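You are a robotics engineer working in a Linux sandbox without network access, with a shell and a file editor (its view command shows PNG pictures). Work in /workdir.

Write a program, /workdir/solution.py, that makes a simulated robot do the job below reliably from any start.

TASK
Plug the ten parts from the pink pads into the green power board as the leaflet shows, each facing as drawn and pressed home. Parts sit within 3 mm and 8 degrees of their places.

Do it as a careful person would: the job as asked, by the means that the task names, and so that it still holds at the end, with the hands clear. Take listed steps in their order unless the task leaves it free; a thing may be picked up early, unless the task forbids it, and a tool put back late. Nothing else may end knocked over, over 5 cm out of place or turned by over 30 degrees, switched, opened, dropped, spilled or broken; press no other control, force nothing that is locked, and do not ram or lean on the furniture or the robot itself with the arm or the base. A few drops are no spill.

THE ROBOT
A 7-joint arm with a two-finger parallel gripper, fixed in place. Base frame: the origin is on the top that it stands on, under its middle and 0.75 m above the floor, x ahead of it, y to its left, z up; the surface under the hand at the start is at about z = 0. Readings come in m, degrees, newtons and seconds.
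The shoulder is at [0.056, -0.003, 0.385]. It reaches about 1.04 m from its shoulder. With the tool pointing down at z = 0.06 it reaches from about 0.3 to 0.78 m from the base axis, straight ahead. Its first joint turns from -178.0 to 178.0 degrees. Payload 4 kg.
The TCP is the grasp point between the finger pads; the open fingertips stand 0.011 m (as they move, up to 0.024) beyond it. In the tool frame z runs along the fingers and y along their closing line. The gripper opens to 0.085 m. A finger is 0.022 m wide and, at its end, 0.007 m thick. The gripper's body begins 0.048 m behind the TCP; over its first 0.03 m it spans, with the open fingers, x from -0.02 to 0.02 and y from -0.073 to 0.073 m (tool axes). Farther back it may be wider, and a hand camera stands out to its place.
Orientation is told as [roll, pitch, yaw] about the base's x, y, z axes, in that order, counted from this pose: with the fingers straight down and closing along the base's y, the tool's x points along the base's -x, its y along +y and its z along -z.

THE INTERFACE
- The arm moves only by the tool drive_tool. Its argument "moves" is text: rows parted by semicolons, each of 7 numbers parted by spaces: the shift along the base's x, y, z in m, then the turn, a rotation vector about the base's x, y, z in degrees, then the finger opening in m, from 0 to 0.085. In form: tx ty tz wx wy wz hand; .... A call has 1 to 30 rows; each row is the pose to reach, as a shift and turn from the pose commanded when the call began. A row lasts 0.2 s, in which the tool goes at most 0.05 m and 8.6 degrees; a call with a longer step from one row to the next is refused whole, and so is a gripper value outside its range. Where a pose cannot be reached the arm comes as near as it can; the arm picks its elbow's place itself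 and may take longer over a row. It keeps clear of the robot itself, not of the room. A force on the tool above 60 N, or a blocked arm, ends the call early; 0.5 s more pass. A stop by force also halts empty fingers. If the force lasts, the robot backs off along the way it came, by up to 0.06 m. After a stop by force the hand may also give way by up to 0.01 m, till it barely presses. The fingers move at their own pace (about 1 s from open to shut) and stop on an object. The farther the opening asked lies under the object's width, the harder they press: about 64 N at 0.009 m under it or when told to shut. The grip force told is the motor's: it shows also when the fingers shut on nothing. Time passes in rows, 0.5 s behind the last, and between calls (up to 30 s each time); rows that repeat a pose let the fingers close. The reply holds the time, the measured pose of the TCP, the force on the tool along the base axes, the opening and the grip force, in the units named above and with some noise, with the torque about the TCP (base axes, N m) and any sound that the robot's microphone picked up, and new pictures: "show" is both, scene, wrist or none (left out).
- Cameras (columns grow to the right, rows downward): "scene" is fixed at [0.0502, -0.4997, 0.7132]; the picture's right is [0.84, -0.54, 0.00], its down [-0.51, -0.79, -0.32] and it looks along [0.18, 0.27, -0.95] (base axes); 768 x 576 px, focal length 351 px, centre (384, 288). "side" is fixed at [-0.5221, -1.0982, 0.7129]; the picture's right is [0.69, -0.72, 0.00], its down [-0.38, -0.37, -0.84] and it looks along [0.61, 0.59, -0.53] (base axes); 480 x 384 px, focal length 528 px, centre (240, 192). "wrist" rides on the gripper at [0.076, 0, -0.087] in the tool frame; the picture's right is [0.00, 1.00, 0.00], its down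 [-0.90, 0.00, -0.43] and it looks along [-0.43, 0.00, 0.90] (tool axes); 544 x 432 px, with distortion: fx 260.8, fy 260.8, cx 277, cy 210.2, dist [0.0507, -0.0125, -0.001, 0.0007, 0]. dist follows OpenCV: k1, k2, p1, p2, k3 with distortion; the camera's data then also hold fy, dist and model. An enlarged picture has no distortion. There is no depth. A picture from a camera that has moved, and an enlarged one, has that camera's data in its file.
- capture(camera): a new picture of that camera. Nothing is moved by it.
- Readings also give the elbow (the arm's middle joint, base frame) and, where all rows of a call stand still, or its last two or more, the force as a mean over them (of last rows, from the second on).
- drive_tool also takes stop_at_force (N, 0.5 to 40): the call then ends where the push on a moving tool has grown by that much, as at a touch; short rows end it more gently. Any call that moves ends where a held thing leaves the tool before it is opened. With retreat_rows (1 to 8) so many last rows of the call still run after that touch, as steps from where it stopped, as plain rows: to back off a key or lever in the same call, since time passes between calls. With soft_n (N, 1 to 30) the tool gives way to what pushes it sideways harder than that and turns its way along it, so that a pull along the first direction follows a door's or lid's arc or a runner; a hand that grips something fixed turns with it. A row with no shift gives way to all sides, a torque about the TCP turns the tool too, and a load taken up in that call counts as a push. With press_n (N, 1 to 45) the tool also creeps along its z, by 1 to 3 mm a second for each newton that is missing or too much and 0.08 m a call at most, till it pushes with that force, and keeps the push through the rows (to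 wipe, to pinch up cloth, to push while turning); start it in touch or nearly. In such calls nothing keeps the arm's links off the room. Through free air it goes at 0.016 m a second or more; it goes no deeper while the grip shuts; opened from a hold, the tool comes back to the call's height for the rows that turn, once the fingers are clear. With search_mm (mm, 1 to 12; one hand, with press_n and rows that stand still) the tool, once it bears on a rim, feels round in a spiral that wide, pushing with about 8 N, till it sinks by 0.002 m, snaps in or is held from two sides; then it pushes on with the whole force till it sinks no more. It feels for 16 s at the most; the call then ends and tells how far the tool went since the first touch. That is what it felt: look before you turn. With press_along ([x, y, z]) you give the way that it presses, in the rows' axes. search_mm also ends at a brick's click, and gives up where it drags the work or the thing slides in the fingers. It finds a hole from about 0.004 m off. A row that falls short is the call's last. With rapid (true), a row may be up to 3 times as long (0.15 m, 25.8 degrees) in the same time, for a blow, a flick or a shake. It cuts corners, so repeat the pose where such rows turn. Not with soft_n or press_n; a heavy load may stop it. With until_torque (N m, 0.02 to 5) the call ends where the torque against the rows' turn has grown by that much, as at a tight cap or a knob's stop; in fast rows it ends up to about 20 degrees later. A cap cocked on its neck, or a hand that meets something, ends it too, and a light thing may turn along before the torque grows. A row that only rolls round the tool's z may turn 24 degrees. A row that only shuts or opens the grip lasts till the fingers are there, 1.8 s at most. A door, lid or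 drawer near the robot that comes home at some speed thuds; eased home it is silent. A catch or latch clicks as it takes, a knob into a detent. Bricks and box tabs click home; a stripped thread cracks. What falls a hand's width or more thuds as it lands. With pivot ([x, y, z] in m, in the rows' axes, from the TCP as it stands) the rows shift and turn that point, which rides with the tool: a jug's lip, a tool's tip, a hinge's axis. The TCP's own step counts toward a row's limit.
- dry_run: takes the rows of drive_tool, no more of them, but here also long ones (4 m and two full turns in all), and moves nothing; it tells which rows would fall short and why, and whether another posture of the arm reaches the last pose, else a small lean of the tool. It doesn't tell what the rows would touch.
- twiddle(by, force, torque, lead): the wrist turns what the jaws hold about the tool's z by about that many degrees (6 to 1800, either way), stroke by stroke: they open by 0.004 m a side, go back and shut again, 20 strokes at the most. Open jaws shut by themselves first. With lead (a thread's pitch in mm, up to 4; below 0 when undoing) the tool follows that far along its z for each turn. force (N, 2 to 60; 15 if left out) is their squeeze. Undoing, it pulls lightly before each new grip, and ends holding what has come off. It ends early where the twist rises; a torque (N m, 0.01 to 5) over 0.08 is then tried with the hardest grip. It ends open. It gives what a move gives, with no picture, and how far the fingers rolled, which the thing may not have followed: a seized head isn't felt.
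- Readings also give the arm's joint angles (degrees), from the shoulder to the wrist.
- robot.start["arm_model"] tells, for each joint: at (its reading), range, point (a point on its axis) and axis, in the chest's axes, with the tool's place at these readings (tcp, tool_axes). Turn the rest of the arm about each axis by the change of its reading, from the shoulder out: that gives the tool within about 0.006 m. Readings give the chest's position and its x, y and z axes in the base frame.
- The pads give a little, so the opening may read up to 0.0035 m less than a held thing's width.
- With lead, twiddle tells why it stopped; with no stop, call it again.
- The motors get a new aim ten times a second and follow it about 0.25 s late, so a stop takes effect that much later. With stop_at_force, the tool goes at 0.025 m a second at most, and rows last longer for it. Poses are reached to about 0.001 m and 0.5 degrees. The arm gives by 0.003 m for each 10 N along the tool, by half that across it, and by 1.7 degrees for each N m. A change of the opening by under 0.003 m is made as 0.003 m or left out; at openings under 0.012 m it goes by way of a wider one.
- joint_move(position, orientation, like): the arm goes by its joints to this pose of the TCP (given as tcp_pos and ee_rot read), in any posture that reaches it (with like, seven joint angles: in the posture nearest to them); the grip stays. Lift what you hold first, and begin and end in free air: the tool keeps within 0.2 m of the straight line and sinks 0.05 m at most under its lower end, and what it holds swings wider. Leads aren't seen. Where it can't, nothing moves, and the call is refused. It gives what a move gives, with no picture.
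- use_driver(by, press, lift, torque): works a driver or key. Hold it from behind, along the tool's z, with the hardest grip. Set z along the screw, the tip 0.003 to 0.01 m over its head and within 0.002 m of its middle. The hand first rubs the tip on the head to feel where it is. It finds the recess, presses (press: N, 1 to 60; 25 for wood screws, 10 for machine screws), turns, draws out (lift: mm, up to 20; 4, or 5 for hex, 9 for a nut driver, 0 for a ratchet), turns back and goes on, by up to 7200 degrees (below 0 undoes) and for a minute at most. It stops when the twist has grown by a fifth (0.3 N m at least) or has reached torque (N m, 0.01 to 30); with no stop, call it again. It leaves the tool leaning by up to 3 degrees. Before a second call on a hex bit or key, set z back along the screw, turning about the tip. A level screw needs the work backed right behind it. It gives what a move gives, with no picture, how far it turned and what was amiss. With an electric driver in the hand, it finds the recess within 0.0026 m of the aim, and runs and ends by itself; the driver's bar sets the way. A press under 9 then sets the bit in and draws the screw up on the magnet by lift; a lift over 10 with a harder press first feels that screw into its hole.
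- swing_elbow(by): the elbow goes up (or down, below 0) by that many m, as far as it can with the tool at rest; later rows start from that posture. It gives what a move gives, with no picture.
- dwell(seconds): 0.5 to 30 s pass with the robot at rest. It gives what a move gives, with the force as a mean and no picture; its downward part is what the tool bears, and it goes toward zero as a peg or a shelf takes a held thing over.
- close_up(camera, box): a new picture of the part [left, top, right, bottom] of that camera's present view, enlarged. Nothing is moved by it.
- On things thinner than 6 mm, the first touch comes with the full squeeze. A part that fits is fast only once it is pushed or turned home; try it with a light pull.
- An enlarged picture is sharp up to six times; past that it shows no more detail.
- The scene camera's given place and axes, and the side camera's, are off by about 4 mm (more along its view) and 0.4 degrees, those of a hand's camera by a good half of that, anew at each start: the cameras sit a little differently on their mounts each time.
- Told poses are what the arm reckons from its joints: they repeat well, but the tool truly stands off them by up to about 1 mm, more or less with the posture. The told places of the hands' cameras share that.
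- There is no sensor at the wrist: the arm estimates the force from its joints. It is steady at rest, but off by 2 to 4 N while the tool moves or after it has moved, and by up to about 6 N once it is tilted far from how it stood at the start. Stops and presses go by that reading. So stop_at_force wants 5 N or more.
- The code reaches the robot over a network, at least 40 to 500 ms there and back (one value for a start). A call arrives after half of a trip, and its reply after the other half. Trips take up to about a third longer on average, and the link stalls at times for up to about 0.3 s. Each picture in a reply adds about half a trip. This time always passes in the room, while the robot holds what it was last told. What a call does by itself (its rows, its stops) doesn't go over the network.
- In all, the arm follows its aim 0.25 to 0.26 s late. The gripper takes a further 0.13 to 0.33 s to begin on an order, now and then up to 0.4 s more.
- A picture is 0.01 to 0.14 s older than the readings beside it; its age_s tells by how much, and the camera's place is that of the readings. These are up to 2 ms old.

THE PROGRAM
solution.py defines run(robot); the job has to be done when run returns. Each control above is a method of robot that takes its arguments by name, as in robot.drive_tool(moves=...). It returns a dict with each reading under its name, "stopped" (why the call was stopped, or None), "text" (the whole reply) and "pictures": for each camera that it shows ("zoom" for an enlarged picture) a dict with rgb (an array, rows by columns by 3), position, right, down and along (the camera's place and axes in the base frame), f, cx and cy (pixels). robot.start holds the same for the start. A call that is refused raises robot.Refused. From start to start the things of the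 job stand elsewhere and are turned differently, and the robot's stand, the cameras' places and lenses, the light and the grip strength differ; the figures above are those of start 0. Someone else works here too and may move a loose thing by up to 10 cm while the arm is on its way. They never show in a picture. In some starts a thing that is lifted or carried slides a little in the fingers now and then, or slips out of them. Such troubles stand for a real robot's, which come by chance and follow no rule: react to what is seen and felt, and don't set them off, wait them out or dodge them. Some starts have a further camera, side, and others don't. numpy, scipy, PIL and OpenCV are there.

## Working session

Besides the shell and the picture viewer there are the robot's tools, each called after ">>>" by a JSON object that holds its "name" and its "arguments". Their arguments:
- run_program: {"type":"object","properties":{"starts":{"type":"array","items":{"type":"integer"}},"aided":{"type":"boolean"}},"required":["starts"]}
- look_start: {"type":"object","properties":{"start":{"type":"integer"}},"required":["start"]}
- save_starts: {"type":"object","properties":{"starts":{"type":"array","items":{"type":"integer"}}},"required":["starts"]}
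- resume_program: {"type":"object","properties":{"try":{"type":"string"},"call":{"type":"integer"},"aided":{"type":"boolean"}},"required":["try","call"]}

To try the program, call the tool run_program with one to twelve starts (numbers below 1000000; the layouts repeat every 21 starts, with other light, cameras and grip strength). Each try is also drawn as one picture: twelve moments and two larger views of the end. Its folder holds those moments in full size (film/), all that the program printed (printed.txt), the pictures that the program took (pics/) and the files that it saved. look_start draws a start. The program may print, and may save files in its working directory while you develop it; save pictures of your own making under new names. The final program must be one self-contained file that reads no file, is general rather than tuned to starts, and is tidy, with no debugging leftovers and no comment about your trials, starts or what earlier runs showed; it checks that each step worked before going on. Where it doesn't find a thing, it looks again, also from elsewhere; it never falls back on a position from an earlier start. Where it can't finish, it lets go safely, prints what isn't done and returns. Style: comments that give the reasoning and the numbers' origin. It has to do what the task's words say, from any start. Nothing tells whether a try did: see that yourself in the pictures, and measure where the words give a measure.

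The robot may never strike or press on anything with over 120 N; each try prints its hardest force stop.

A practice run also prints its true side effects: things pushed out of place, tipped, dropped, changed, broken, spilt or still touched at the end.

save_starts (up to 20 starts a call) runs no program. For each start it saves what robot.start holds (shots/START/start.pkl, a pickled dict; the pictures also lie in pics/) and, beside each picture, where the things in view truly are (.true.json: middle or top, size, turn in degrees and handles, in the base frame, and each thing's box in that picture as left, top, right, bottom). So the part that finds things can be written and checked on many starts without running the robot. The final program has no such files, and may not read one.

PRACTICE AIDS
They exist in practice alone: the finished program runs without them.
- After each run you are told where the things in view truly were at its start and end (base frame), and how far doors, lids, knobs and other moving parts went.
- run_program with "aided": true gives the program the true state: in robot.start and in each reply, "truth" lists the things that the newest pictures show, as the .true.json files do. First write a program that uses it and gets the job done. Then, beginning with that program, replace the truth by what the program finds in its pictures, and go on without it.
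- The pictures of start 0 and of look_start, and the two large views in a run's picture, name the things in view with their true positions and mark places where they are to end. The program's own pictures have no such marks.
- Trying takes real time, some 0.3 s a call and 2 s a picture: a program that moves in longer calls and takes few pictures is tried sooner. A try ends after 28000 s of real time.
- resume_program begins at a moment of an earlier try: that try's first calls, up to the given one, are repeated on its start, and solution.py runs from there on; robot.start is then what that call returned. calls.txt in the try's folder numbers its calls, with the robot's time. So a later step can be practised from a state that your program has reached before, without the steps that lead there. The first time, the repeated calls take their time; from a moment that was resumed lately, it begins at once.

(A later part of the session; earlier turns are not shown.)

```bash
cd /workdir && cat src/i_plan.py
```

```text
# ----------------------------------------------------------------------------
# Choosing a grasp that suits both the place where a part is and the place where it goes
# ----------------------------------------------------------------------------

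HOVER = 35.0  # the tool stops this far over a grasp, and looks, before it goes down
MARGIN = 0.7  # the least gap beside the fingers: about what the tool misses its place by
FAIR = 4.2  # the cost of a fair grasp; the best cost about 2
STEEPEST = 63.0  # degrees that the tool may lean before the gripper's body meets the bench


class Grasp:
    """The tool's pose G in the part's axes; bite is how deep the gripped faces lie inside the pads' outline."""

    def __init__(self, G, width, bite):
        self.G, self.width, self.bite, self.opening = G, width, bite, width + 6
        self.closing = max(width - 9, 0)  # the full squeeze
        self.solids = np.concatenate([hand(width)[:6], hand(self.opening)])


def way_out(tool):
    """The steepest way up that keeps the open fingers on both sides of the part."""
    return unit(EZ - tool[:3, 1] * tool[2, 1])


def hover_posture(bench, tool, near=None):
    """A posture over the tool's pose from which the arm can go straight down to it, or None."""
    joints = bench.arm.joints
    for q in (joints.posture(tool, wish) for wish in (near, None)):
        if q is not None and clearance(joints.bulk(q, solids()), bench.obstacles())[0] >= 10:
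            q = joints.follow(q, shift(HOVER * way_out(tool)) @ tool)
            if q is not None:
                return q
    return None


class Family:
    """The grasps that close on one block of a part with the tool turned by R: a place for the TCP makes one of them."""

    def __init__(self, kind, axis, block, cost, R):
        self.kind, self.axis, self.block, self.cost, self.R, self.width = kind, axis, block, cost, R, np.ptp(block[axis])

    def grasps(self):
        """The places for the TCP, their bites and costs, and how far they grip beside the line of a push."""
        middle, half, R = self.block.mean(1), np.ptp(self.block, axis=1) / 2, self.R
        face = np.array(list(itertools.product(*[np.linspace(-h, h, 11) if k != self.axis else [0] for k, h in enumerate(half)])))
        x, _, z = (face @ R).T
        most = 2 * round(x.max() / 2) + 8
        aside, depth = (grid.reshape(-1, 1) for grid in np.meshgrid(np.arange(-most, most + 1, 2),
                                                                    np.arange(z.min() + 1.5, z.max() + 6, 0.3)))
        inside = np.minimum(11 - np.abs(x - aside), depth - z)  # a pad is 22 mm wide
        bite, touched = inside.max(1), np.clip(inside, 0, 1)
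        beside = (middle + touched @ face / (touched.sum(1, keepdims=True) + 1e-9))[:, :2] * (np.arange(2) != self.axis)
        cost = 10 / np.clip(bite, 0.1, 6) + 0.6 * (1 - touched.mean(1)) + 0.02 * np.abs(aside[:, 0])
        places = middle + aside * R[:, 0] + (depth - fingertip(self.width)) * R[:, 2]
        free = clearance(placed(pose(R), hand(self.width + 2.4)), self.kind.solids, places) > MARGIN
        return [values[(bite >= 1.8) & free] for values in (places, bite, cost, np.linalg.norm(beside, axis=1))]


@functools.cache
def families(kind):
    """One for each hold, either way round, and every 5 degrees about its axis."""
    found = []
    for (axis, block, cost), side, pitch in itertools.product(kind.holds, (1, -1), range(0, 360, 5)):
        y = side * np.eye(3)[axis]
        z = turn(y, pitch) @ (EY if axis == 2 else EZ)
        found.append(Family(kind, axis, block, cost, np.array([np.cross(y, z), y, z]).T))
    return found


class Site:
    """A pose of a part among the other things, and what grasps cost there. In its socket, the part is pushed."""

    def __init__(self, bench, part, T, cost=0.0, pushed=False):
        self.bench, self.things, self.T, self.cost, self.pushed = bench, bench.things(part), T, cost, pushed
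        leans = np.degrees(np.arccos(np.clip([-T[2, :3] @ family.R[:, 2] for family in families(part.kind)], -1, 1)))
        self.leans = {family: lean for family, lean in zip(families(part.kind), leans) if lean < STEEPEST}
        self.strain, self.crowding = functools.cache(self.strain), functools.cache(self.crowding)

    def strain(self, family):
        """The cost of the tool's turn."""
        tool = self.T @ pose(family.R, family.block.mean(1) - 20 * family.R[:, 2])
        cost = self.cost + (self.leans[family] / 45) ** 2 + 0.5 * self.bench.arm.joints.best(tool)[1]
        # The pins and the socket are seen best from about 30 degrees aside.
        glance = slant(tool[:3, :3] @ (CAMERA[:3, 3] - 24 * EZ))
        return cost + self.pushed * (family.cost + ((glance - 30) / 45) ** 2)

    def crowding(self, family):
        """The cost of each of a family's grasps for the little room that it has."""
        places, _, _, beside = family.grasps
        T = shift(-1.2 * self.pushed * EZ) @ self.T  # the fingers get that much lower when they push
        there, shifts = placed(T @ pose(family.R), Grasp(None, family.width, 0).solids), places @ T[:3, :3].T
        gaps = np.minimum(clearance(there, self.things, shifts, 3), clearance(there[12:], self.bench.clutter, shifts, 3))
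        # A push that passes beside the gripped patch turns the part in the fingers.
        return np.where(gaps > MARGIN, 0.12 * (3 - gaps) ** 2 + (beside / (4 if self.pushed else 28)) ** 2, np.inf)

    def admits(self, grasp):
        """Whether the hand can come down to a grasp."""
        tool = self.T @ grasp.G
        return (clearance(placed(tool, grasp.solids), self.things, np.outer(range(3, 36, 4), way_out(tool))).min() > MARGIN
                and hover_posture(self.bench, tool) is not None)


def choose_grasp(start, goals):
    """The best (cost, grasp, pose) for taking a part from one site to one of some others; cost inf if there is none."""
    options = [(start.strain(family) + goal.strain(family), family, goal)
               for goal in goals for family in goal.leans if family in start.leans and len(family.grasps[0])]
    best = np.inf, None, None
    for strain, family, goal in sorted(options, key=lambda option: option[0]):
        places, bites, costs, _ = family.grasps
        costs = strain + costs + start.crowding(family)
        if costs.min() < best[0]:
            costs += goal.crowding(family)
            grasp = Grasp(pose(family.R, places[costs.argmin()]), family.width, bites[costs.argmin()])
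            if costs.min() < best[0] and start.admits(grasp) and goal.admits(grasp):
                best = costs.min(), grasp, goal.T
        if strain + 10 / 6 > best[0]:
            break
    return best


@functools.cache
def resting_poses(kind):
    """The ways in which a part lies steadily on a level top at the origin, the most upright first."""
    corners, found = kind.shape.corners, []
    for plane in np.unique(ConvexHull(corners).equations.round(5), axis=0):
        down = plane[:3]
        R = turn(np.cross(down, -EZ) + 1e-6 * EX, slant(-down))
        T = pose(R, -(R @ kind.body) * [1, 1, 0] - plane[3] * EZ)
        points = carry(T, corners)
        footing = ConvexHull(points[points[:, 2] < 0.05, :2], qhull_options="QJ")
        if -footing.equations[:, 2].max() > 0.25 * carry(T, kind.body)[2]:  # it takes a tilt of 14 degrees to tip it
            found.append(T)
    return sorted(found, key=lambda T: -T[2, 2])


def free_places(bench, part, rest):
    """Poses, on the pads between their seats, in which a part can be put down; the nearer pad first."""
    things, near = bench.things(part), bench.arm.T if part.T is None else part.T
    pads = sorted((T for _, T in bench.pads), key=lambda T: np.linalg.norm((T - near)[:2, 3]))
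    for (x, y), pad in itertools.product(((0, 20), (-46, -52), (46, -52), (0, 50), (0, -12)), pads):
        poses = [pad @ pose(turn(EZ, yaw), (x, y, PAD_TOP)) @ rest for yaw in range(0, 360, 45)]
        yield from (T for T in poses if clearance(placed(shift(4 * EZ) @ T, part.kind.solids), things)[0] > 3.5)


def propped_places(bench, part):
    """Poses in which a flat part stands on a long edge with its face against a seat; alone it would fall over."""
    things, (_, edge, face) = bench.things(part), part.kind.shape.hi.max(0)
    for (pad, T), yaw, flip in itertools.product(bench.pads, range(0, 360, 90), (0, 180)):
        for kind, seat in pad.seats:
            side = (0, pad.SEAT_SIZES[kind][yaw % 180 == 0] / 2 + face + 1.5, PAD_TOP + edge - SEAT_TOP)
            place = T @ seat @ pose(turn(EZ, yaw)) @ pose(turn(EY, flip) @ turn(EX, 90), side)
            if clearance(placed(shift(2 * EZ) @ place, part.kind.solids), things)[0] > 1:
                yield place


def stopovers(bench, part):
    """Where a part may be put down on its way, and how far it may fall there; that leaves the fingers more room."""
    rests = resting_poses(part.kind)
    for rest in rests:
        if len(rests) == 2 and slant(rest[:3, 2]) > 170:  # a flat part, which lies only on its pins or its face
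            yield from ((place, 4) for place in propped_places(bench, part))
        yield from ((place, 8) for place in free_places(bench, part, rest))


def plan(bench, part):
    """A grasp for the part, the pose to take it to, and whether that is its socket or only a better place to grasp it."""
    socket = [Site(bench, part, bench.board @ part.socket.home @ S, pushed=True) for S in part.kind.turns]
    stops = [(Site(bench, part, place), Site(bench, part, shift(fall * EZ) @ place, 2)) for place, fall in stopovers(bench, part)]

    @functools.cache
    def way(site, most):
        """The best way on from a site with so many stopovers at most. Each costs 2, and a fair grasp 1."""
        cost, *step = choose_grasp(site, socket)
        best = (cost / FAIR) ** 2, *step, True
        for count, stop in enumerate(stops * (most > 0)):
            if best[0] < 2 * most + 0.5 + count / 100:  # the longer the search, the less particular
                break
            if most > 1 or way(stop[0], 0)[0] + 2 < best[0]:
                cost, *step = choose_grasp(site, stop)
                cost = (cost / FAIR) ** 2 + 2
                if cost < best[0] and cost + way(stop[0], most - 1)[0] < best[0]:
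                    best = cost + way(stop[0], most - 1)[0], *step, False
        return best

    start = Site(bench, part, part.T)
    for most in (1, 2, 3):
        cost, *step = way(start, most)
        if cost < np.inf:
            return step
    raise Mishap(f"the fingers find no room at the {part.name}")
```

```bash
cd /workdir && cat src/h_bench.py
```

```text
# ----------------------------------------------------------------------------
# What is where on the bench
# ----------------------------------------------------------------------------

BENCH = solids(((-2000, 2000), (-2000, 2000), (-50, 0)))
PLATFORM = solids(((-92, 115), (-140, 300), (0, 103)))  # that the arm stands on
STAND = (420, 185, 270)  # the space that the leaflet and its stand take
# The board with the space under its PCB, and its two capacitors.
BOARD_SOLIDS = np.concatenate([BOARD.solids, solids(
    (span(0, 200), span(0, 124), (-PCB_TOP, 0)), (span(-90, 8), span(0, 8), (0, 9)), (span(-30, 8), span(1, 8), (0, 9)))])
# Tools lie beside the row of pads and board, the taller the farther out: (distance, height).
CLUTTER = solids(*[((-1500, 1500), (side * out, side * 1500), (0, height)) for side in (1, -1)
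                   for out, height in ((115, 32), (230, 95), (330, 200), (500, 1000))])
LEVEL = trust((100, 100, 0.5), (0.15, 0.15, 100))  # for things that stand flat on the bench


class Part:
    """One of the ten parts: its pose, if known, and whether it is home in its socket."""

    def __init__(self, socket):
        self.socket, self.kind, self.name = socket, socket.kind, f"{socket.kind.name} ({socket.label})"
        self.T, self.home, self.snapped = None, False, False
        self.last = None  # where it was last seen or felt
        self.mistaken = []  # places where something only looked like it from afar


class Bench:
    def __init__(self, arm):
        self.arm, self.parts = arm, [Part(socket) for socket in SOCKETS]
        self.board, self.pads, self.row, self.balance = None, [], None, np.ones(3)
        # Until the leaflet is found, the hand stays above its height everywhere.
        self.clutter, self.stand = solids(), solids(((-2000, 2000), (-2000, 2000), (0, STAND[2])))
        self.calibrated = False
        self.doubt = False  # whether things may have been disturbed since the last survey

    def placed_parts(self, but):
        poses = ((p, self.board @ p.socket.home if p.home else p.T) for p in self.parts if p is not but)
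        return [(part.kind, T) for part, T in poses if T is not None]

    def plugged(self, board):
        return [(part.kind.shape, board @ part.socket.home) for part in self.parts if part.home]

    def shapes(self, but=None):
        return ([(pad.shape, T) for pad, T in self.pads] + [(BOARD, self.board)] * (self.board is not None)
                + [(kind.shape, T) for kind, T in self.placed_parts(but)])

    def things(self, but=None):
        """The solids of all that has been measured. What the fingers need not come near is grown by 1.5 mm."""
        shunned = np.concatenate([PLATFORM, self.stand] + [placed(T, kind.solids) for kind, T in self.placed_parts(but)])
        shunned[:, 4] += 1.5
        board = [] if self.board is None else [placed(self.board, BOARD_SOLIDS)]
        return np.concatenate([BENCH, shunned, *board] + [placed(T, pad.shape.solids) for pad, T in self.pads])

    def obstacles(self, but=None):
        return np.concatenate([self.things(but), self.clutter])

    def views(self, target, distance, width, count, but=None, load=solids(), views=()):
        """Add to the views, each from another side, until there are so many."""
        views = list(views)
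        while len(views) < count:
            self.arm.face(target, distance, self.obstacles(), [v.T[:3, 3] for v in views], self.things(but), load)
            views.append(self.arm.look(target, width))
        return views

    def overviews(self, places, load=solids()):
        """Wide views from high above these places along the row, as far as the arm gets there."""
        views = []
        for along in places:
            try:
                views += self.views(carry(self.row, (along, 0, 0)), 500, 1000, 1, load=load)
            except Slipped:
                raise
            except Mishap:
                continue
        return views

    def survey(self):
        """Find the leaflet, the board, the pads and the parts on and around them."""
        if self.row is None:
            self.find_row()
        # Looking down on both ends and on the middle of the row shows the leaflet wherever it is in the way.
        views = self.overviews((-300, -80, 80, 300))
        grid = level_grid(self.row[:3, 3], 800, 4, 3)
        pink, grey = hues(views, grid)
        pads = [T for T, score in rectangles(pink, grid, (152, 152), 2) if score > 0.4]
        grey[beyond(grid - PLATFORM[0, 3], 2 * PLATFORM[0, 4, :2] + 60) < 0] = 0
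        # The stand scores about 0.6, patches of floor and the board up to 0.4. Once it is known, it is only followed.
        known = bool(self.pads)
        stands = [T for T, score in rectangles(grey, grid, STAND[:2], 3) if score > 0.4 + 0.1 * known
                  and min((np.linalg.norm(T[:2, 3] - pad[:2, 3]) for pad in pads), default=0) < 480]
        if len(pads) < 2 or not (stands or known):
            raise Mishap("the pads and the leaflet are not all in sight")
        if stands:
            self.stand = placed(stands[0], solids((span(0, STAND[0] + 8), span(0, STAND[1] + 30), (0, STAND[2]))))
        self.find_board(views)
        views = [self.views(T[:3, 3] + 10 * EZ, 300, 320, 2) for T in pads]
        before = [(part, part.T) for part in self.parts if not self.on_board(part)]
        self.pads = []
        for part, _ in before:
            part.T = None
        self.pads = [self.measure_pad(*found) for found in zip(pads, views)]
        self.spot(sum(views, []))
        for part, T in before:  # what lies farther off than these views show gets its close look later
            part.T = T if part.T is None else part.T
        self.doubt = False

    def on_board(self, part):
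        return part.T is not None and beyond(carry(inv(self.board), part.T[:3, 3]), BOARD.size[:2]) < 0

    def move_board(self, T):
        """What lies on the board moves with it."""
        for part in self.parts:
            if self.on_board(part):
                part.T = T @ inv(self.board) @ part.T
        self.board = T

    def find_row(self):
        """Find the two pads roughly: with the cameras as they stand, then from other places."""
        robot, grid = self.arm.robot, level_grid((0, 0), 900, 6, PAD_TOP)
        views = [View(picture) for picture in robot.start["pictures"].values()]
        start = heading(self.arm.T[:3, 3])
        for swing in (0, 35, -35, 70, -70, 105, -105, 140, -140):
            (a, _), (b, score) = rectangles(hues(views, grid)[0], grid, (155, 155), 2)
            if score > 0.5:
                self.row = pose(turn(EZ, heading(b[:3, 3] - a[:3, 3])), (a[:3, 3] + b[:3, 3]) / 2)
                self.clutter = placed(self.row, CLUTTER)
                return
            views += self.views(turn(EZ, start + swing) @ (450 * EX), 480, 1000, 1)
            views.append(View(robot.capture(camera="scene")["pictures"]["scene"]))
        raise Mishap("the pads are not in sight")

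    def find_board(self, overviews, load=solids()):
        grid = level_grid(self.row[:3, 3], 360, 3, PCB_TOP - 4)
        candidates = rectangles(hues(overviews, grid)[1], grid, (212, 134), 4)
        for rough, _ in sorted(candidates, key=lambda c: np.linalg.norm(c[0][:3, 3] - self.row[:3, 3]) / 1000 - c[1]):
            rough = shift(PCB_TOP * EZ) @ rough
            views = self.views(rough[:3, 3], 270, 290, 2, load=load)
            starts = [rough @ pose(turn(EZ, half + yaw), (0, aside, 0))
                      for half in (0, 180) for yaw, aside in ((0, 0), (3, 0), (-3, 0), (0, 6), (0, -6))]
            T, share = max((fit(BOARD, T, views[:1], (8, 5, 3, 1.5), (T, LEVEL / 25), self.plugged(T)) for T in starts),
                           key=lambda found: found[1])
            if share > 0.4:
                self.move_board(T)
                return self.measure_board(views)
        raise Mishap("the board is not in sight")

    def measure_board(self, views):
        """Fit the board; the first time also find how the camera sits, since all views must agree on it."""
        arm = self.arm
        if not self.calibrated:
            views = self.views(self.board[:3, 3], 260, 270, 5, views=views)
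        seen = [inv(view.T) @ fit(BOARD, self.board, [view], (6, 4, 2.5, 1.2, 0.6), others=self.plugged(self.board))[0]
                for view in views]
        level = levelled(self.board, PCB_TOP)
        # A mount is off by about 2.5 mm and 0.25 degrees; one view is good to 0.3 mm and 0.17 degrees.
        loose = np.repeat([2.5, 0.004], 3) * (0.01 if self.calibrated else 1)

        def unknowns(x):
            return nudged(np.eye(4), x[:6]), nudged(level, np.r_[x[6:8], 0, 0, 0, x[8]])

        def errors(x):
            mount, board = unknowns(x)
            return np.concatenate([x[:6] / loose] + [difference(view.T @ mount @ T, board) / np.repeat([0.3, 0.003], 3)
                                                     for view, T in zip(views, seen)])

        mount, self.board = unknowns(least_squares(errors, np.zeros(9), loss="soft_l1", f_scale=2).x)
        arm.camera, self.calibrated = arm.camera @ mount, True

    def measure_pad(self, rough, views):
        inner = carry(rough, level_grid((0, 0), 55, 3, PAD_TOP))
        self.balance = PINK / np.median([sample(view.rgb, view.project(inner)) for view in views], axis=(0, 1, 2))
        evidence = [Evidence(view, self.balance, rough[:3, 3], 0, self.shapes()) for view in views]
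        options = []
        for pad, yaw in itertools.product(PADS, (0, 90, 180, 270)):
            T = rough @ pose(turn(EZ, yaw))
            T, share = fit(pad.shape, T, views, (10, 6, 3, 1.5), (T, LEVEL))
            # Empty seats tell by their edges which pad it is and how it lies, the others by the parts on them.
            ratings = [sum(e.rate(kind.shape, T @ seat) for e in evidence) for kind, seat in pad.seats]
            options.append((share + 0.15 * sum(max(right / (area + 20), 0) for right, area in ratings), pad, T))
        _, pad, T = max(options, key=lambda option: option[0])
        return pad, levelled(T, 0)

    def follow_pads(self, place):
        """Keep up with a pad near this place that has been nudged by some millimetres."""
        for index, (pad, T) in enumerate(self.pads):
            if np.linalg.norm(T[:2, 3] - place[:2]) < 130:
                others = [(kind.shape, where) for kind, where in self.placed_parts(None)]
                now, share = fit(pad.shape, T, [self.arm.look(place, 220)], (8, 4, 2, 1), (T, LEVEL * 10), others)
                if share > 0.4 and np.linalg.norm(carry(now @ inv(T), place) - place) > 1.5:
                    self.pads[index] = pad, levelled(now, 0)

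    def seated(self, part, near, within):
        """Starts for a fit: the part standing either way round in each of its seats, or its socket, near a point."""
        seats = [T @ seat for pad, T in self.pads for kind, seat in pad.seats if kind is part.kind]
        seats += [self.board @ part.socket.home] * (part.last is not None)
        poses = [T @ pose(turn(EZ, yaw)) for T in seats for yaw in (0, 180) if np.linalg.norm(T[:2, 3] - near[:2]) < within]
        return [(T, (T, trust(0.8, 2))) for T in poses]

    def spot(self, views, wanted=None):
        """Look for all missing parts in wide views: in their seats, and wherever their colours gather."""
        middles = [view.on_level(view.size / 2, 13) for view in views]
        grid = level_grid(np.mean(middles, axis=0), 200 + np.ptp(middles, axis=0).max() / 2, 2, 13)
        grid[beyond(carry(inv(self.board), grid), BOARD.size[:2]) < 0, 2] = PCB_TOP + 9
        evidence = [Evidence(view, self.balance, middle, 0, self.shapes()) for view, middle in zip(views, middles)]
        for part in self.parts:
            if part.home or part.T is not None:
                continue
            kind, others = part.kind, self.shapes()
            heat = sum(e.heat(kind, grid) for e in evidence)
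            places = [grid[cell] for cell in peaks(heat, kind.radius * 0.6, 5) if heat[cell] > 0.2 * heat.max()]
            trials = [(T[:3, 3], [(T, prior)]) for T, prior in self.seated(part, grid[0, 0], np.inf)]
            candidates = []
            for place, starts in trials + [(place, None) for place in places]:
                near = [e for e in evidence if e.view.inside(e.view.project(place))]
                if not near or any(np.linalg.norm(place[:2] - other[:2]) < 20 for other in part.mistaken):
                    continue
                starts = starts or [(T, None) for T in guesses(kind, near, shift(place - kind.shape.middle), anyhow(7), 4)]
                found = likeliest(kind, near, starts, others, 2)
                # This is a lenient test, the more so for the part that gets the strict close look next.
                share, match = (0.3, -0.4) if part is wanted else (0.45, -0.1)
                if found.share > (0.2 if found.right > 40 else share) and found.match > match and self.rests(kind, found.T):
                    candidates.append((0.5 * min(found.match, 0.6) + found.share, found.T))
                    if candidates[-1][0] > 0.9:
                        break
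            if candidates:
                part.T = max(candidates, key=lambda candidate: candidate[0])[1]
                for e in evidence:
                    e.leave_out(kind.shape, part.T)

    def rests(self, kind, T):
        """Whether a part in this pose neither floats nor sinks into anything but a seat or a socket."""
        body = placed(T, kind.solids)
        things = self.things()
        return clearance(body, things)[0] < 4 and clearance(body[:-1], things)[0] > -4

    def inspect(self, part):
        """Measure a part from close by; tells whether it still is where it was last seen."""
        kind, rough, views = part.kind, part.T, []
        part.last, others = carry(rough, kind.shape.middle), self.shapes(part)
        for count in (2, 4):  # more views where glare or a neighbour leaves the first ones in doubt
            views = self.views(part.last, 190, 3 * kind.radius, count, but=part, views=views)
            evidence = [Evidence(view, self.balance, part.last, kind.radius + 3, others) for view in views]
            starts = [(T, None) for T in [rough, *guesses(kind, evidence, rough, anyhow(4))]]
            found = likeliest(kind, evidence, starts + self.seated(part, part.last, 12), others, 24)
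            if not 0.35 < found.share < 0.65 and (found.share < 0.5 or found.match > 0.1):
                break
        part.T = found.T if found.share > 0.5 and found.share + found.match > 0.65 else None
        return part.T is not None

    def locate(self, part):
        """Make sure of a part's pose: where it was, else on the pads, where it was last, and all over the work place."""
        def found(views=()):
            for _ in range(3):
                if part.T is None and views:
                    self.spot(views, part)
                if part.T is None:
                    return False
                if self.inspect(part):
                    self.follow_pads(part.last)
                    return True
                part.mistaken.append(part.last)
            return False

        if not self.doubt and found():
            return
        lookouts = [] if part.last is None else [part.last * [1, 1, 0]]
        lookouts += [carry(self.row, (along, aside, 0)) for aside in (0, 130, -130) for along in (0, 210, -210)]
        part.mistaken = []
        self.survey()
        if found():
            return
        for target in lookouts:
            try:
                if found(self.views(target + 10 * EZ, 300, 340, 2)):
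                    return
            except Mishap:
                continue
        part.mistaken = []
        raise Lost(f"the {part.name} is nowhere in sight")

    def off_home(self, part, T):
        """For a pose of a part: where its pins' tips are from their home, its lean, and its turn from its facing."""
        S, tips = inv(self.board @ part.socket.home) @ T, -part.kind.plug_length * EZ
        return carry(S, tips) - tips, slant(S[:3, 2]), min(abs(heading((S @ R)[:3, 0])) for R in part.kind.turns)

    def shows_home(self, part, views):
        """Whether the views show the part within 2 mm and 5 degrees of its place; the task allows 3 and 8."""
        home = self.board @ part.socket.home
        T, share = fit(part.kind.shape, home, views, (2, 1.2, 0.6), (home, trust(0.3, 1.5)), self.shapes(part))
        return share > 0.4 and np.linalg.norm((T - home)[:3, 3]) < 2 and angle(inv(home) @ T) < 5
```

```bash
cd /workdir && cat src/e_arm.py
```

```text
# ----------------------------------------------------------------------------
# The arm
# ----------------------------------------------------------------------------

class Mishap(Exception):
    """A step did not work; the job looks again and tries anew."""


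class Slipped(Mishap):
    """The part has left the fingers."""


class Moved(Mishap):
    """The board is no longer where it was."""


class Unseen(Mishap):
    """The held part does not show as it should."""


class Lost(Mishap):
    """A part is not to be found."""


TOOL_DOWN = np.diag([-1.0, 1.0, -1.0])
CAMERA = pose(np.array([[0, 1, 0], [-0.9026, 0, -0.4305], [-0.4305, 0, 0.9026]]).T, (76, 0, -87))
# The camera sees the fingertips 34 degrees off the tool's axis; a sight at 11 degrees is well clear of them.
SIGHT = turn(EY, -11) @ EZ


class Joints:
    """Forward and inverse kinematics, from the arm's own description. Angles in radians."""

    # Degrees kept from each joint's end stop, so that the short straight moves never meet one.
    SPARE = np.array([8, 6, 8, 2, 10, 4, 10])

    def __init__(self, start):
        model = start["arm_model"]
        chest = pose(np.array(start["chest axes"]).T, 1000 * np.array(start["chest position"]))
        self.at, self.limits = np.radians(model["at"]), np.radians(model["range"])
        self.points = carry(chest, 1000 * np.array(model["point"]))
        self.axes = unit(np.array(model["axis"]) @ chest[:3, :3].T)
        self.tool = chest @ pose(squared_up(np.array(model["tool_axes"]).T), 1000 * np.array(model["tcp"]))
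        upright, points, _ = self.forward(np.zeros(7))
        self.shoulder, self.upright = np.r_[points[0, :2], points[1, 2]], upright[:3, :3]
        self.upper, self.fore, self.hand = np.diff([*points[1::2, 2], upright[2, 3]])

    def forward(self, q):
        """The tool's pose, and a point on each joint's axis with that axis."""
        T, points, axes = np.eye(4), [], []
        turns = Rotation.from_rotvec(self.axes * (q - self.at)[:, None]).as_matrix()
        for R, point, axis in zip(turns, self.points, self.axes):
            points.append(carry(T, point))
            axes.append(T[:3, :3] @ axis)
            T = T @ pose(R, point - R @ point)
        return T @ self.tool, np.array(points), np.array(axes)

    def follow(self, q, T):
        """The posture nearest to q that reaches T, or None."""
        for _ in range(10):
            now, points, axes = self.forward(q)
            error = difference(T, now) * [1, 1, 1, 300, 300, 300]
            if np.abs(error).max() < 0.3:
                return q if (self.room(q) > self.SPARE / 2).all() else None
            J = np.c_[np.cross(axes, now[:3, 3] - points), 300 * axes].T
            q = q + J.T @ np.linalg.solve(J @ J.T + 10 * np.eye(6), error)
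        return None

    def room(self, q):
        return np.degrees(np.minimum(q - self.limits[:, 0], self.limits[:, 1] - q))

    def best(self, T, near=None):
        """The easiest posture for T and its cost (inf: out of reach), taking the links as straight."""
        reach = T[:3, 3] - self.hand * T[:3, 2] - self.shoulder
        d = np.linalg.norm(reach)
        bend = (d * d - self.upper ** 2 - self.fore ** 2) / (2 * self.upper * self.fore)
        if not -1 < bend < 0.95:  # an elbow straighter than 18 degrees moves the tool poorly
            return None, np.inf
        # The elbow lies on a circle about the line from shoulder to wrist; keep it on the upper half.
        swing = np.radians(np.arange(-60, 61, 5.0))[:, None]
        out = (d * d + self.upper ** 2 - self.fore ** 2) / (2 * d)
        aside = unit(np.cross(reach, EZ))
        elbow = reach * out / d + np.sqrt(self.upper ** 2 - out ** 2) * (
            np.cos(swing) * np.cross(aside, reach / d) + np.sin(swing) * aside)
        z3, z4 = elbow / self.upper, (reach - elbow) / self.fore
        hinge = unit(np.cross(z3, z4))

        def euler(M):
            return np.stack([np.arctan2(M[:, 1, 2], M[:, 0, 2]), np.arccos(np.clip(M[:, 2, 2], -1, 1)),
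                             np.arctan2(M[:, 2, 1], -M[:, 2, 0])], 1)

        shoulder = euler(np.stack([np.cross(hinge, z3), hinge, z3], 2)) * [1, 1, -1]
        wrist = euler(np.stack([np.cross(hinge, z4), hinge, z4], 1) @ T[:3, :3] @ self.upright.T) * [-1, 1, -1]
        q = np.concatenate([np.c_[shoulder, np.full(len(swing), np.arccos(bend)), w]
                            for w in (wrist, wrist * [1, -1, 1] + [np.pi, 0, np.pi])])
        q = (q + np.pi) % (2 * np.pi) - np.pi
        room = self.room(q)
        cost = np.tile(swing[:, 0], 2) ** 2 + (np.maximum(1 - room / 30, 0) ** 2).sum(1) + (q[:, 5] < 0)
        cost += np.maximum(1 - np.abs(q[:, 5]) / 0.25, 0)  # a straight wrist spins at each small move
        if near is not None:
            cost += 0.04 * ((q - near) ** 2).sum(1)
        cost[(room < self.SPARE).any(1)] = np.inf
        return q[cost.argmin()], cost.min()

    def posture(self, T, near=None):
        q, cost = self.best(T, near)
        return self.follow(q, T) if np.isfinite(cost) else None

    def between(self, a, b):
        """Postures from a to b, bent so that the tool keeps near the straight line and leans little."""
        A, B = self.forward(a)[0], self.forward(b)[0]
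        way = []
        for share in np.linspace(0, 1, self.legs(a, b) + 1)[1:-1]:
            q = even = a + share * (b - a)
            wanted = A + share * (B - A)
            for _ in range(6):
                T, points, axes = self.forward(q)
                # A radian of lean counts as 150 mm of distance, a radian of any joint as 60.
                J = np.c_[np.cross(axes, T[:3, 3] - points), 150 * np.cross(axes, T[:3, 2]), 60 * np.eye(7)].T
                error = np.r_[wanted[:3, 3] - T[:3, 3], 150 * (unit(wanted[:3, 2]) - T[:3, 2]), 60 * (even - q)]
                q = np.clip(q + np.linalg.lstsq(J, error)[0], *(self.limits + np.radians(np.outer(self.SPARE, (0.5, -0.5)))).T)
            way.append(q)
        return [a, *way, b]

    @staticmethod
    def legs(a, b):
        """Into how many joint moves to part a way so that the tool bows out by 30 mm at the most."""
        return int(np.ceil((np.abs(b - a) / np.radians([35, 25, 40, 35, 45, 40, 120])).max() - 0.01))

    def bulk(self, q, carried):
        """The solids of the forearm, and of all that the tool carries, in this posture."""
        T, points, axes = self.forward(q)
        along = unit(points[5] - points[3])
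        across = unit(np.cross(axes[3], along))
        forearm = pose(np.array([across, np.cross(along, across), along]).T, points[3])
        return np.concatenate([placed(T, carried), placed(forearm, solids(((-52, 52), (-60, 60), (-50, self.fore))))])


class Arm:
    """The robot's controls in mm and poses. T is the tool as measured, aim as last commanded."""

    def __init__(self, robot):
        self.robot, self.joints = robot, Joints(robot.start)
        self.lens = robot.start["pictures"]["wrist"]
        self.camera = CAMERA
        self.snapped = False
        self.note(robot.start)
        self.aim, self.opening = self.T, min(self.gap, 85)

    def note(self, reply):
        self.T = pose(Rotation.from_euler("xyz", reply["ee_rot"], degrees=True).as_matrix() @ TOOL_DOWN,
                      1000 * np.array(reply["tcp_pos"]))
        self.q, self.gap = np.radians(reply["joint angles"]), 1000 * reply["finger_gap"]
        self.force, self.squeeze = np.array(reply["force"]), reply["gripper_force"]
        heard = [line for line in reply["text"].splitlines() if line.startswith("heard")]
        self.snapped |= any(word in line for line in heard for word in ("snap", "click"))
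        self.stopped = reply["stopped"]
        if self.stopped:
            self.aim = self.T
            if "left the tool" in self.stopped:
                raise Slipped("the part slipped out of the fingers")

    def glide(self, T, pace=20.0, opening=None, detour=(), **options):
        """Go straight to T at `pace` mm a row, after the shifts of a detour; tells whether the move ran to its end."""
        self.opening = self.opening if opening is None else opening
        step = difference(T, self.aim) * [1, 1, 1, *[180 / np.pi] * 3]
        count = int(np.clip(np.ceil(max(np.linalg.norm(step[:3]) / pace, np.linalg.norm(step[3:]) / 5)), 1, 27))
        shares = np.minimum(np.arange(1, count + 2) / count, 1)  # a last row at rest lets the arm settle
        steps = [np.r_[aside, 0, 0, 0] for aside in detour] + [share * step for share in shares]
        rows = [np.r_[step[:3] / 1000, step[3:], self.opening / 1000] for step in steps]
        try:
            reply = self.robot.drive_tool(moves="; ".join(" ".join(f"{v:.5f}" for v in row) for row in rows), **options)
        except self.robot.Refused as refusal:
            raise Mishap(f"a move was refused: {refusal}")
        self.aim = T
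        self.note(reply)
        return not self.stopped

    def settle(self, T, ways=(EX, EY), point=np.zeros(3)):
        """Go to T in free air, until a point of the tool is within 0.3 mm of its place along these ways.

        The arm makes no step under 1 mm, so it lands anywhere within 0.6 mm of its aim and cannot be
        nudged from there. It can step aside and land anew, though; about one landing in three is good.
        """
        if not np.allclose(T, self.aim):
            self.glide(T)
        drift = np.zeros(3)
        for count in range(12):
            error = carry(self.T, point) - carry(T, point)
            if np.linalg.norm(error + drift) > 4:
                raise Mishap("the tool fell short of its place")
            if np.linalg.norm(ways @ error) < 0.25 + 0.02 * count and np.linalg.norm(error) < 1:
                return
            # What goes beyond that scatter, or comes again and again, is an error of the aim as kept here.
            error -= 0.75 * np.clip(error, -0.6, 0.6)
            self.aim, drift = shift(error) @ self.aim, drift + error
            self.glide(T, detour=[2.5 * unit(np.array([1, np.tan(2.4 * count)])[:len(ways)] @ ways)])

    def grip(self, opening):
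        self.opening = float(np.clip(opening, 0, 85))
        self.note(self.robot.drive_tool(moves=f"0 0 0 0 0 0 {self.opening / 1000:.4f}"))

    def is_clear(self, postures, carried, obstacles, margin):
        """Whether the way through these postures keeps the margin, or what its ends allow."""
        way = [postures[0]]
        for a, b in zip(postures, postures[1:]):
            # No point of the hand is farther than these levers (mm) from each joint.
            count = int(np.abs(b - a) @ [700, 700, 500, 500, 300, 350, 110] / 25) + 2
            way += list(np.linspace(a, b, count)[1:])
        ends = [clearance(self.joints.bulk(q, carried), obstacles, enough=margin)[0] for q in (way[0], way[-1])]
        chunks = (np.concatenate([self.joints.bulk(q, carried) for q in way[first::4]]) for first in range(min(4, len(way))))
        return all(clearance(chunk, obstacles, enough=margin)[0] > min(ends) - 1.5 for chunk in chunks)

    def route(self, goal, carried, obstacles):
        """Postures that lead to the goal through free air, as low and as straight as will do."""
        ends = [self.joints.forward(q)[0] for q in (self.q, goal)]
        chance = np.random.default_rng(0)
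        # There is more room higher up, and nearer to the robot.
        for lift, inward, detours in ((0, 0, 0), (25, 0, 0), (60, 0, 0), (120, 0, 10), (120, 0.25, 10),
                                      (200, 0.4, 10), (0, 0, 30), (200, 0, 30), (200, 0.3, 60), (60, 0, 100)):
            a, b = (self.joints.follow(q, shift(lift * EZ - inward * T[:3, 3] * [1, 1, 0]) @ T)
                    for q, T in zip((self.q, goal), ends))
            a, b = self.q if a is None else a, goal if b is None else b
            # A detour leans the upper arm back and opens the elbow, which raises the hand.
            bends = chance.normal([0, -0.3, 0, -0.3, 0, 0.2, 0], [0.25, 0.2, 0.2, 0.3, 0.2, 0.4, 0.3], (detours, 7))
            for middle in [self.joints.between(a, b), *([a, (a + b) / 2 + bend, b] for bend in sorted(bends, key=np.linalg.norm))]:
                way = [self.q, *middle, goal]
                if (self.joints.room(np.array(way[2:-2] or way)) > 0).all() and self.is_clear(way, carried, obstacles, 12):
                    return way
        raise Mishap("no clear way for the arm")

    def travel(self, goal, obstacles, load=solids()):
        """Go to a posture by the joints, in legs so short that the robot keeps to the checked way."""
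        way = self.route(goal, np.concatenate([hand(self.gap), load]), obstacles)
        for a, b in zip(way, way[1:]):
            for q in np.linspace(a, b, self.joints.legs(a, b) + 1)[1:]:
                T = self.joints.forward(q)[0]
                try:
                    reply = self.robot.joint_move(
                        position=(T[:3, 3] / 1000).tolist(), like=np.degrees(q).tolist(),
                        orientation=Rotation.from_matrix(T[:3, :3] @ TOOL_DOWN).as_euler("xyz", degrees=True).tolist())
                except self.robot.Refused:
                    self.glide(T)  # over one leg the straight way is much the same
                else:
                    self.aim = T
                    self.note(reply)
                if self.stopped or np.linalg.norm(self.T[:3, 3] - T[:3, 3]) > 10:
                    raise Mishap(f"the arm did not get through: {self.stopped}")

    def face(self, target, distance, obstacles, taken=(), screens=solids(), load=solids()):
        """Bring the camera to where it sees the target past the screens, from another side than those taken."""
        options = []
        for lean, azimuth in itertools.product((14, 26, 38), range(0, 360, 30)):
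            outward = turn(EZ, azimuth) @ turn(EY, lean)
            apart = min((np.degrees(np.arccos(min(outward[:, 2] @ unit(eye - target), 1))) for eye in taken), default=90)
            beam = placed(pose(outward, target), solids(((-4, 4), (-4, 4), (10, distance))))
            # Views 40 degrees apart fix the depth about as well as the other two directions.
            fault = max(40 - apart, 0) / 8 + abs(lean - 26) / 40 + (8 - clearance(beam, screens, enough=8)[0]) / 6
            for yaw in range(0, 360, 30):
                R = turn(EZ, yaw) @ TOOL_DOWN
                R = turn(np.cross(outward[:, 2], R @ SIGHT), np.degrees(np.arccos(-outward[:, 2] @ R @ SIGHT))) @ R
                T = pose(R, target + distance * outward[:, 2] - R @ CAMERA[:3, 3])
                q, cost = self.joints.best(T, self.q)
                if np.isfinite(cost):
                    options.append((fault + cost + 0.15 * np.abs(q - self.q).sum(), T))
        carried = np.concatenate([hand(self.gap), load])
        for _, T in sorted(options, key=lambda option: option[0]):
            q = self.joints.posture(T, self.q)
            if q is not None and clearance(self.joints.bulk(q, carried), obstacles)[0] > 11:
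                return self.travel(q, obstacles, load)
        raise Mishap("no place to look from")

    def look(self, target, width):
        """A picture from the hand camera, enlarged to show `width` mm across at the target."""
        x, y, z = carry(inv(self.T @ self.camera), target)
        whole = np.array(self.lens["rgb"].shape[1::-1], float)
        size = np.clip(width * self.lens["f"] / z / whole[0], 1 / 6, 0.95) * whole
        middle = self.lens["f"] * np.array([x, y]) / z + [self.lens["cx"], self.lens["cy"]]
        corner = np.clip(middle - size / 2, 0, whole - size)
        reply = self.robot.close_up(camera="wrist", box=np.r_[corner, corner + size].tolist())
        # The camera's place is taken from the tool's, so that what it sees is right for the fingers.
        return View(reply["pictures"]["zoom"], self.T @ self.camera)
```

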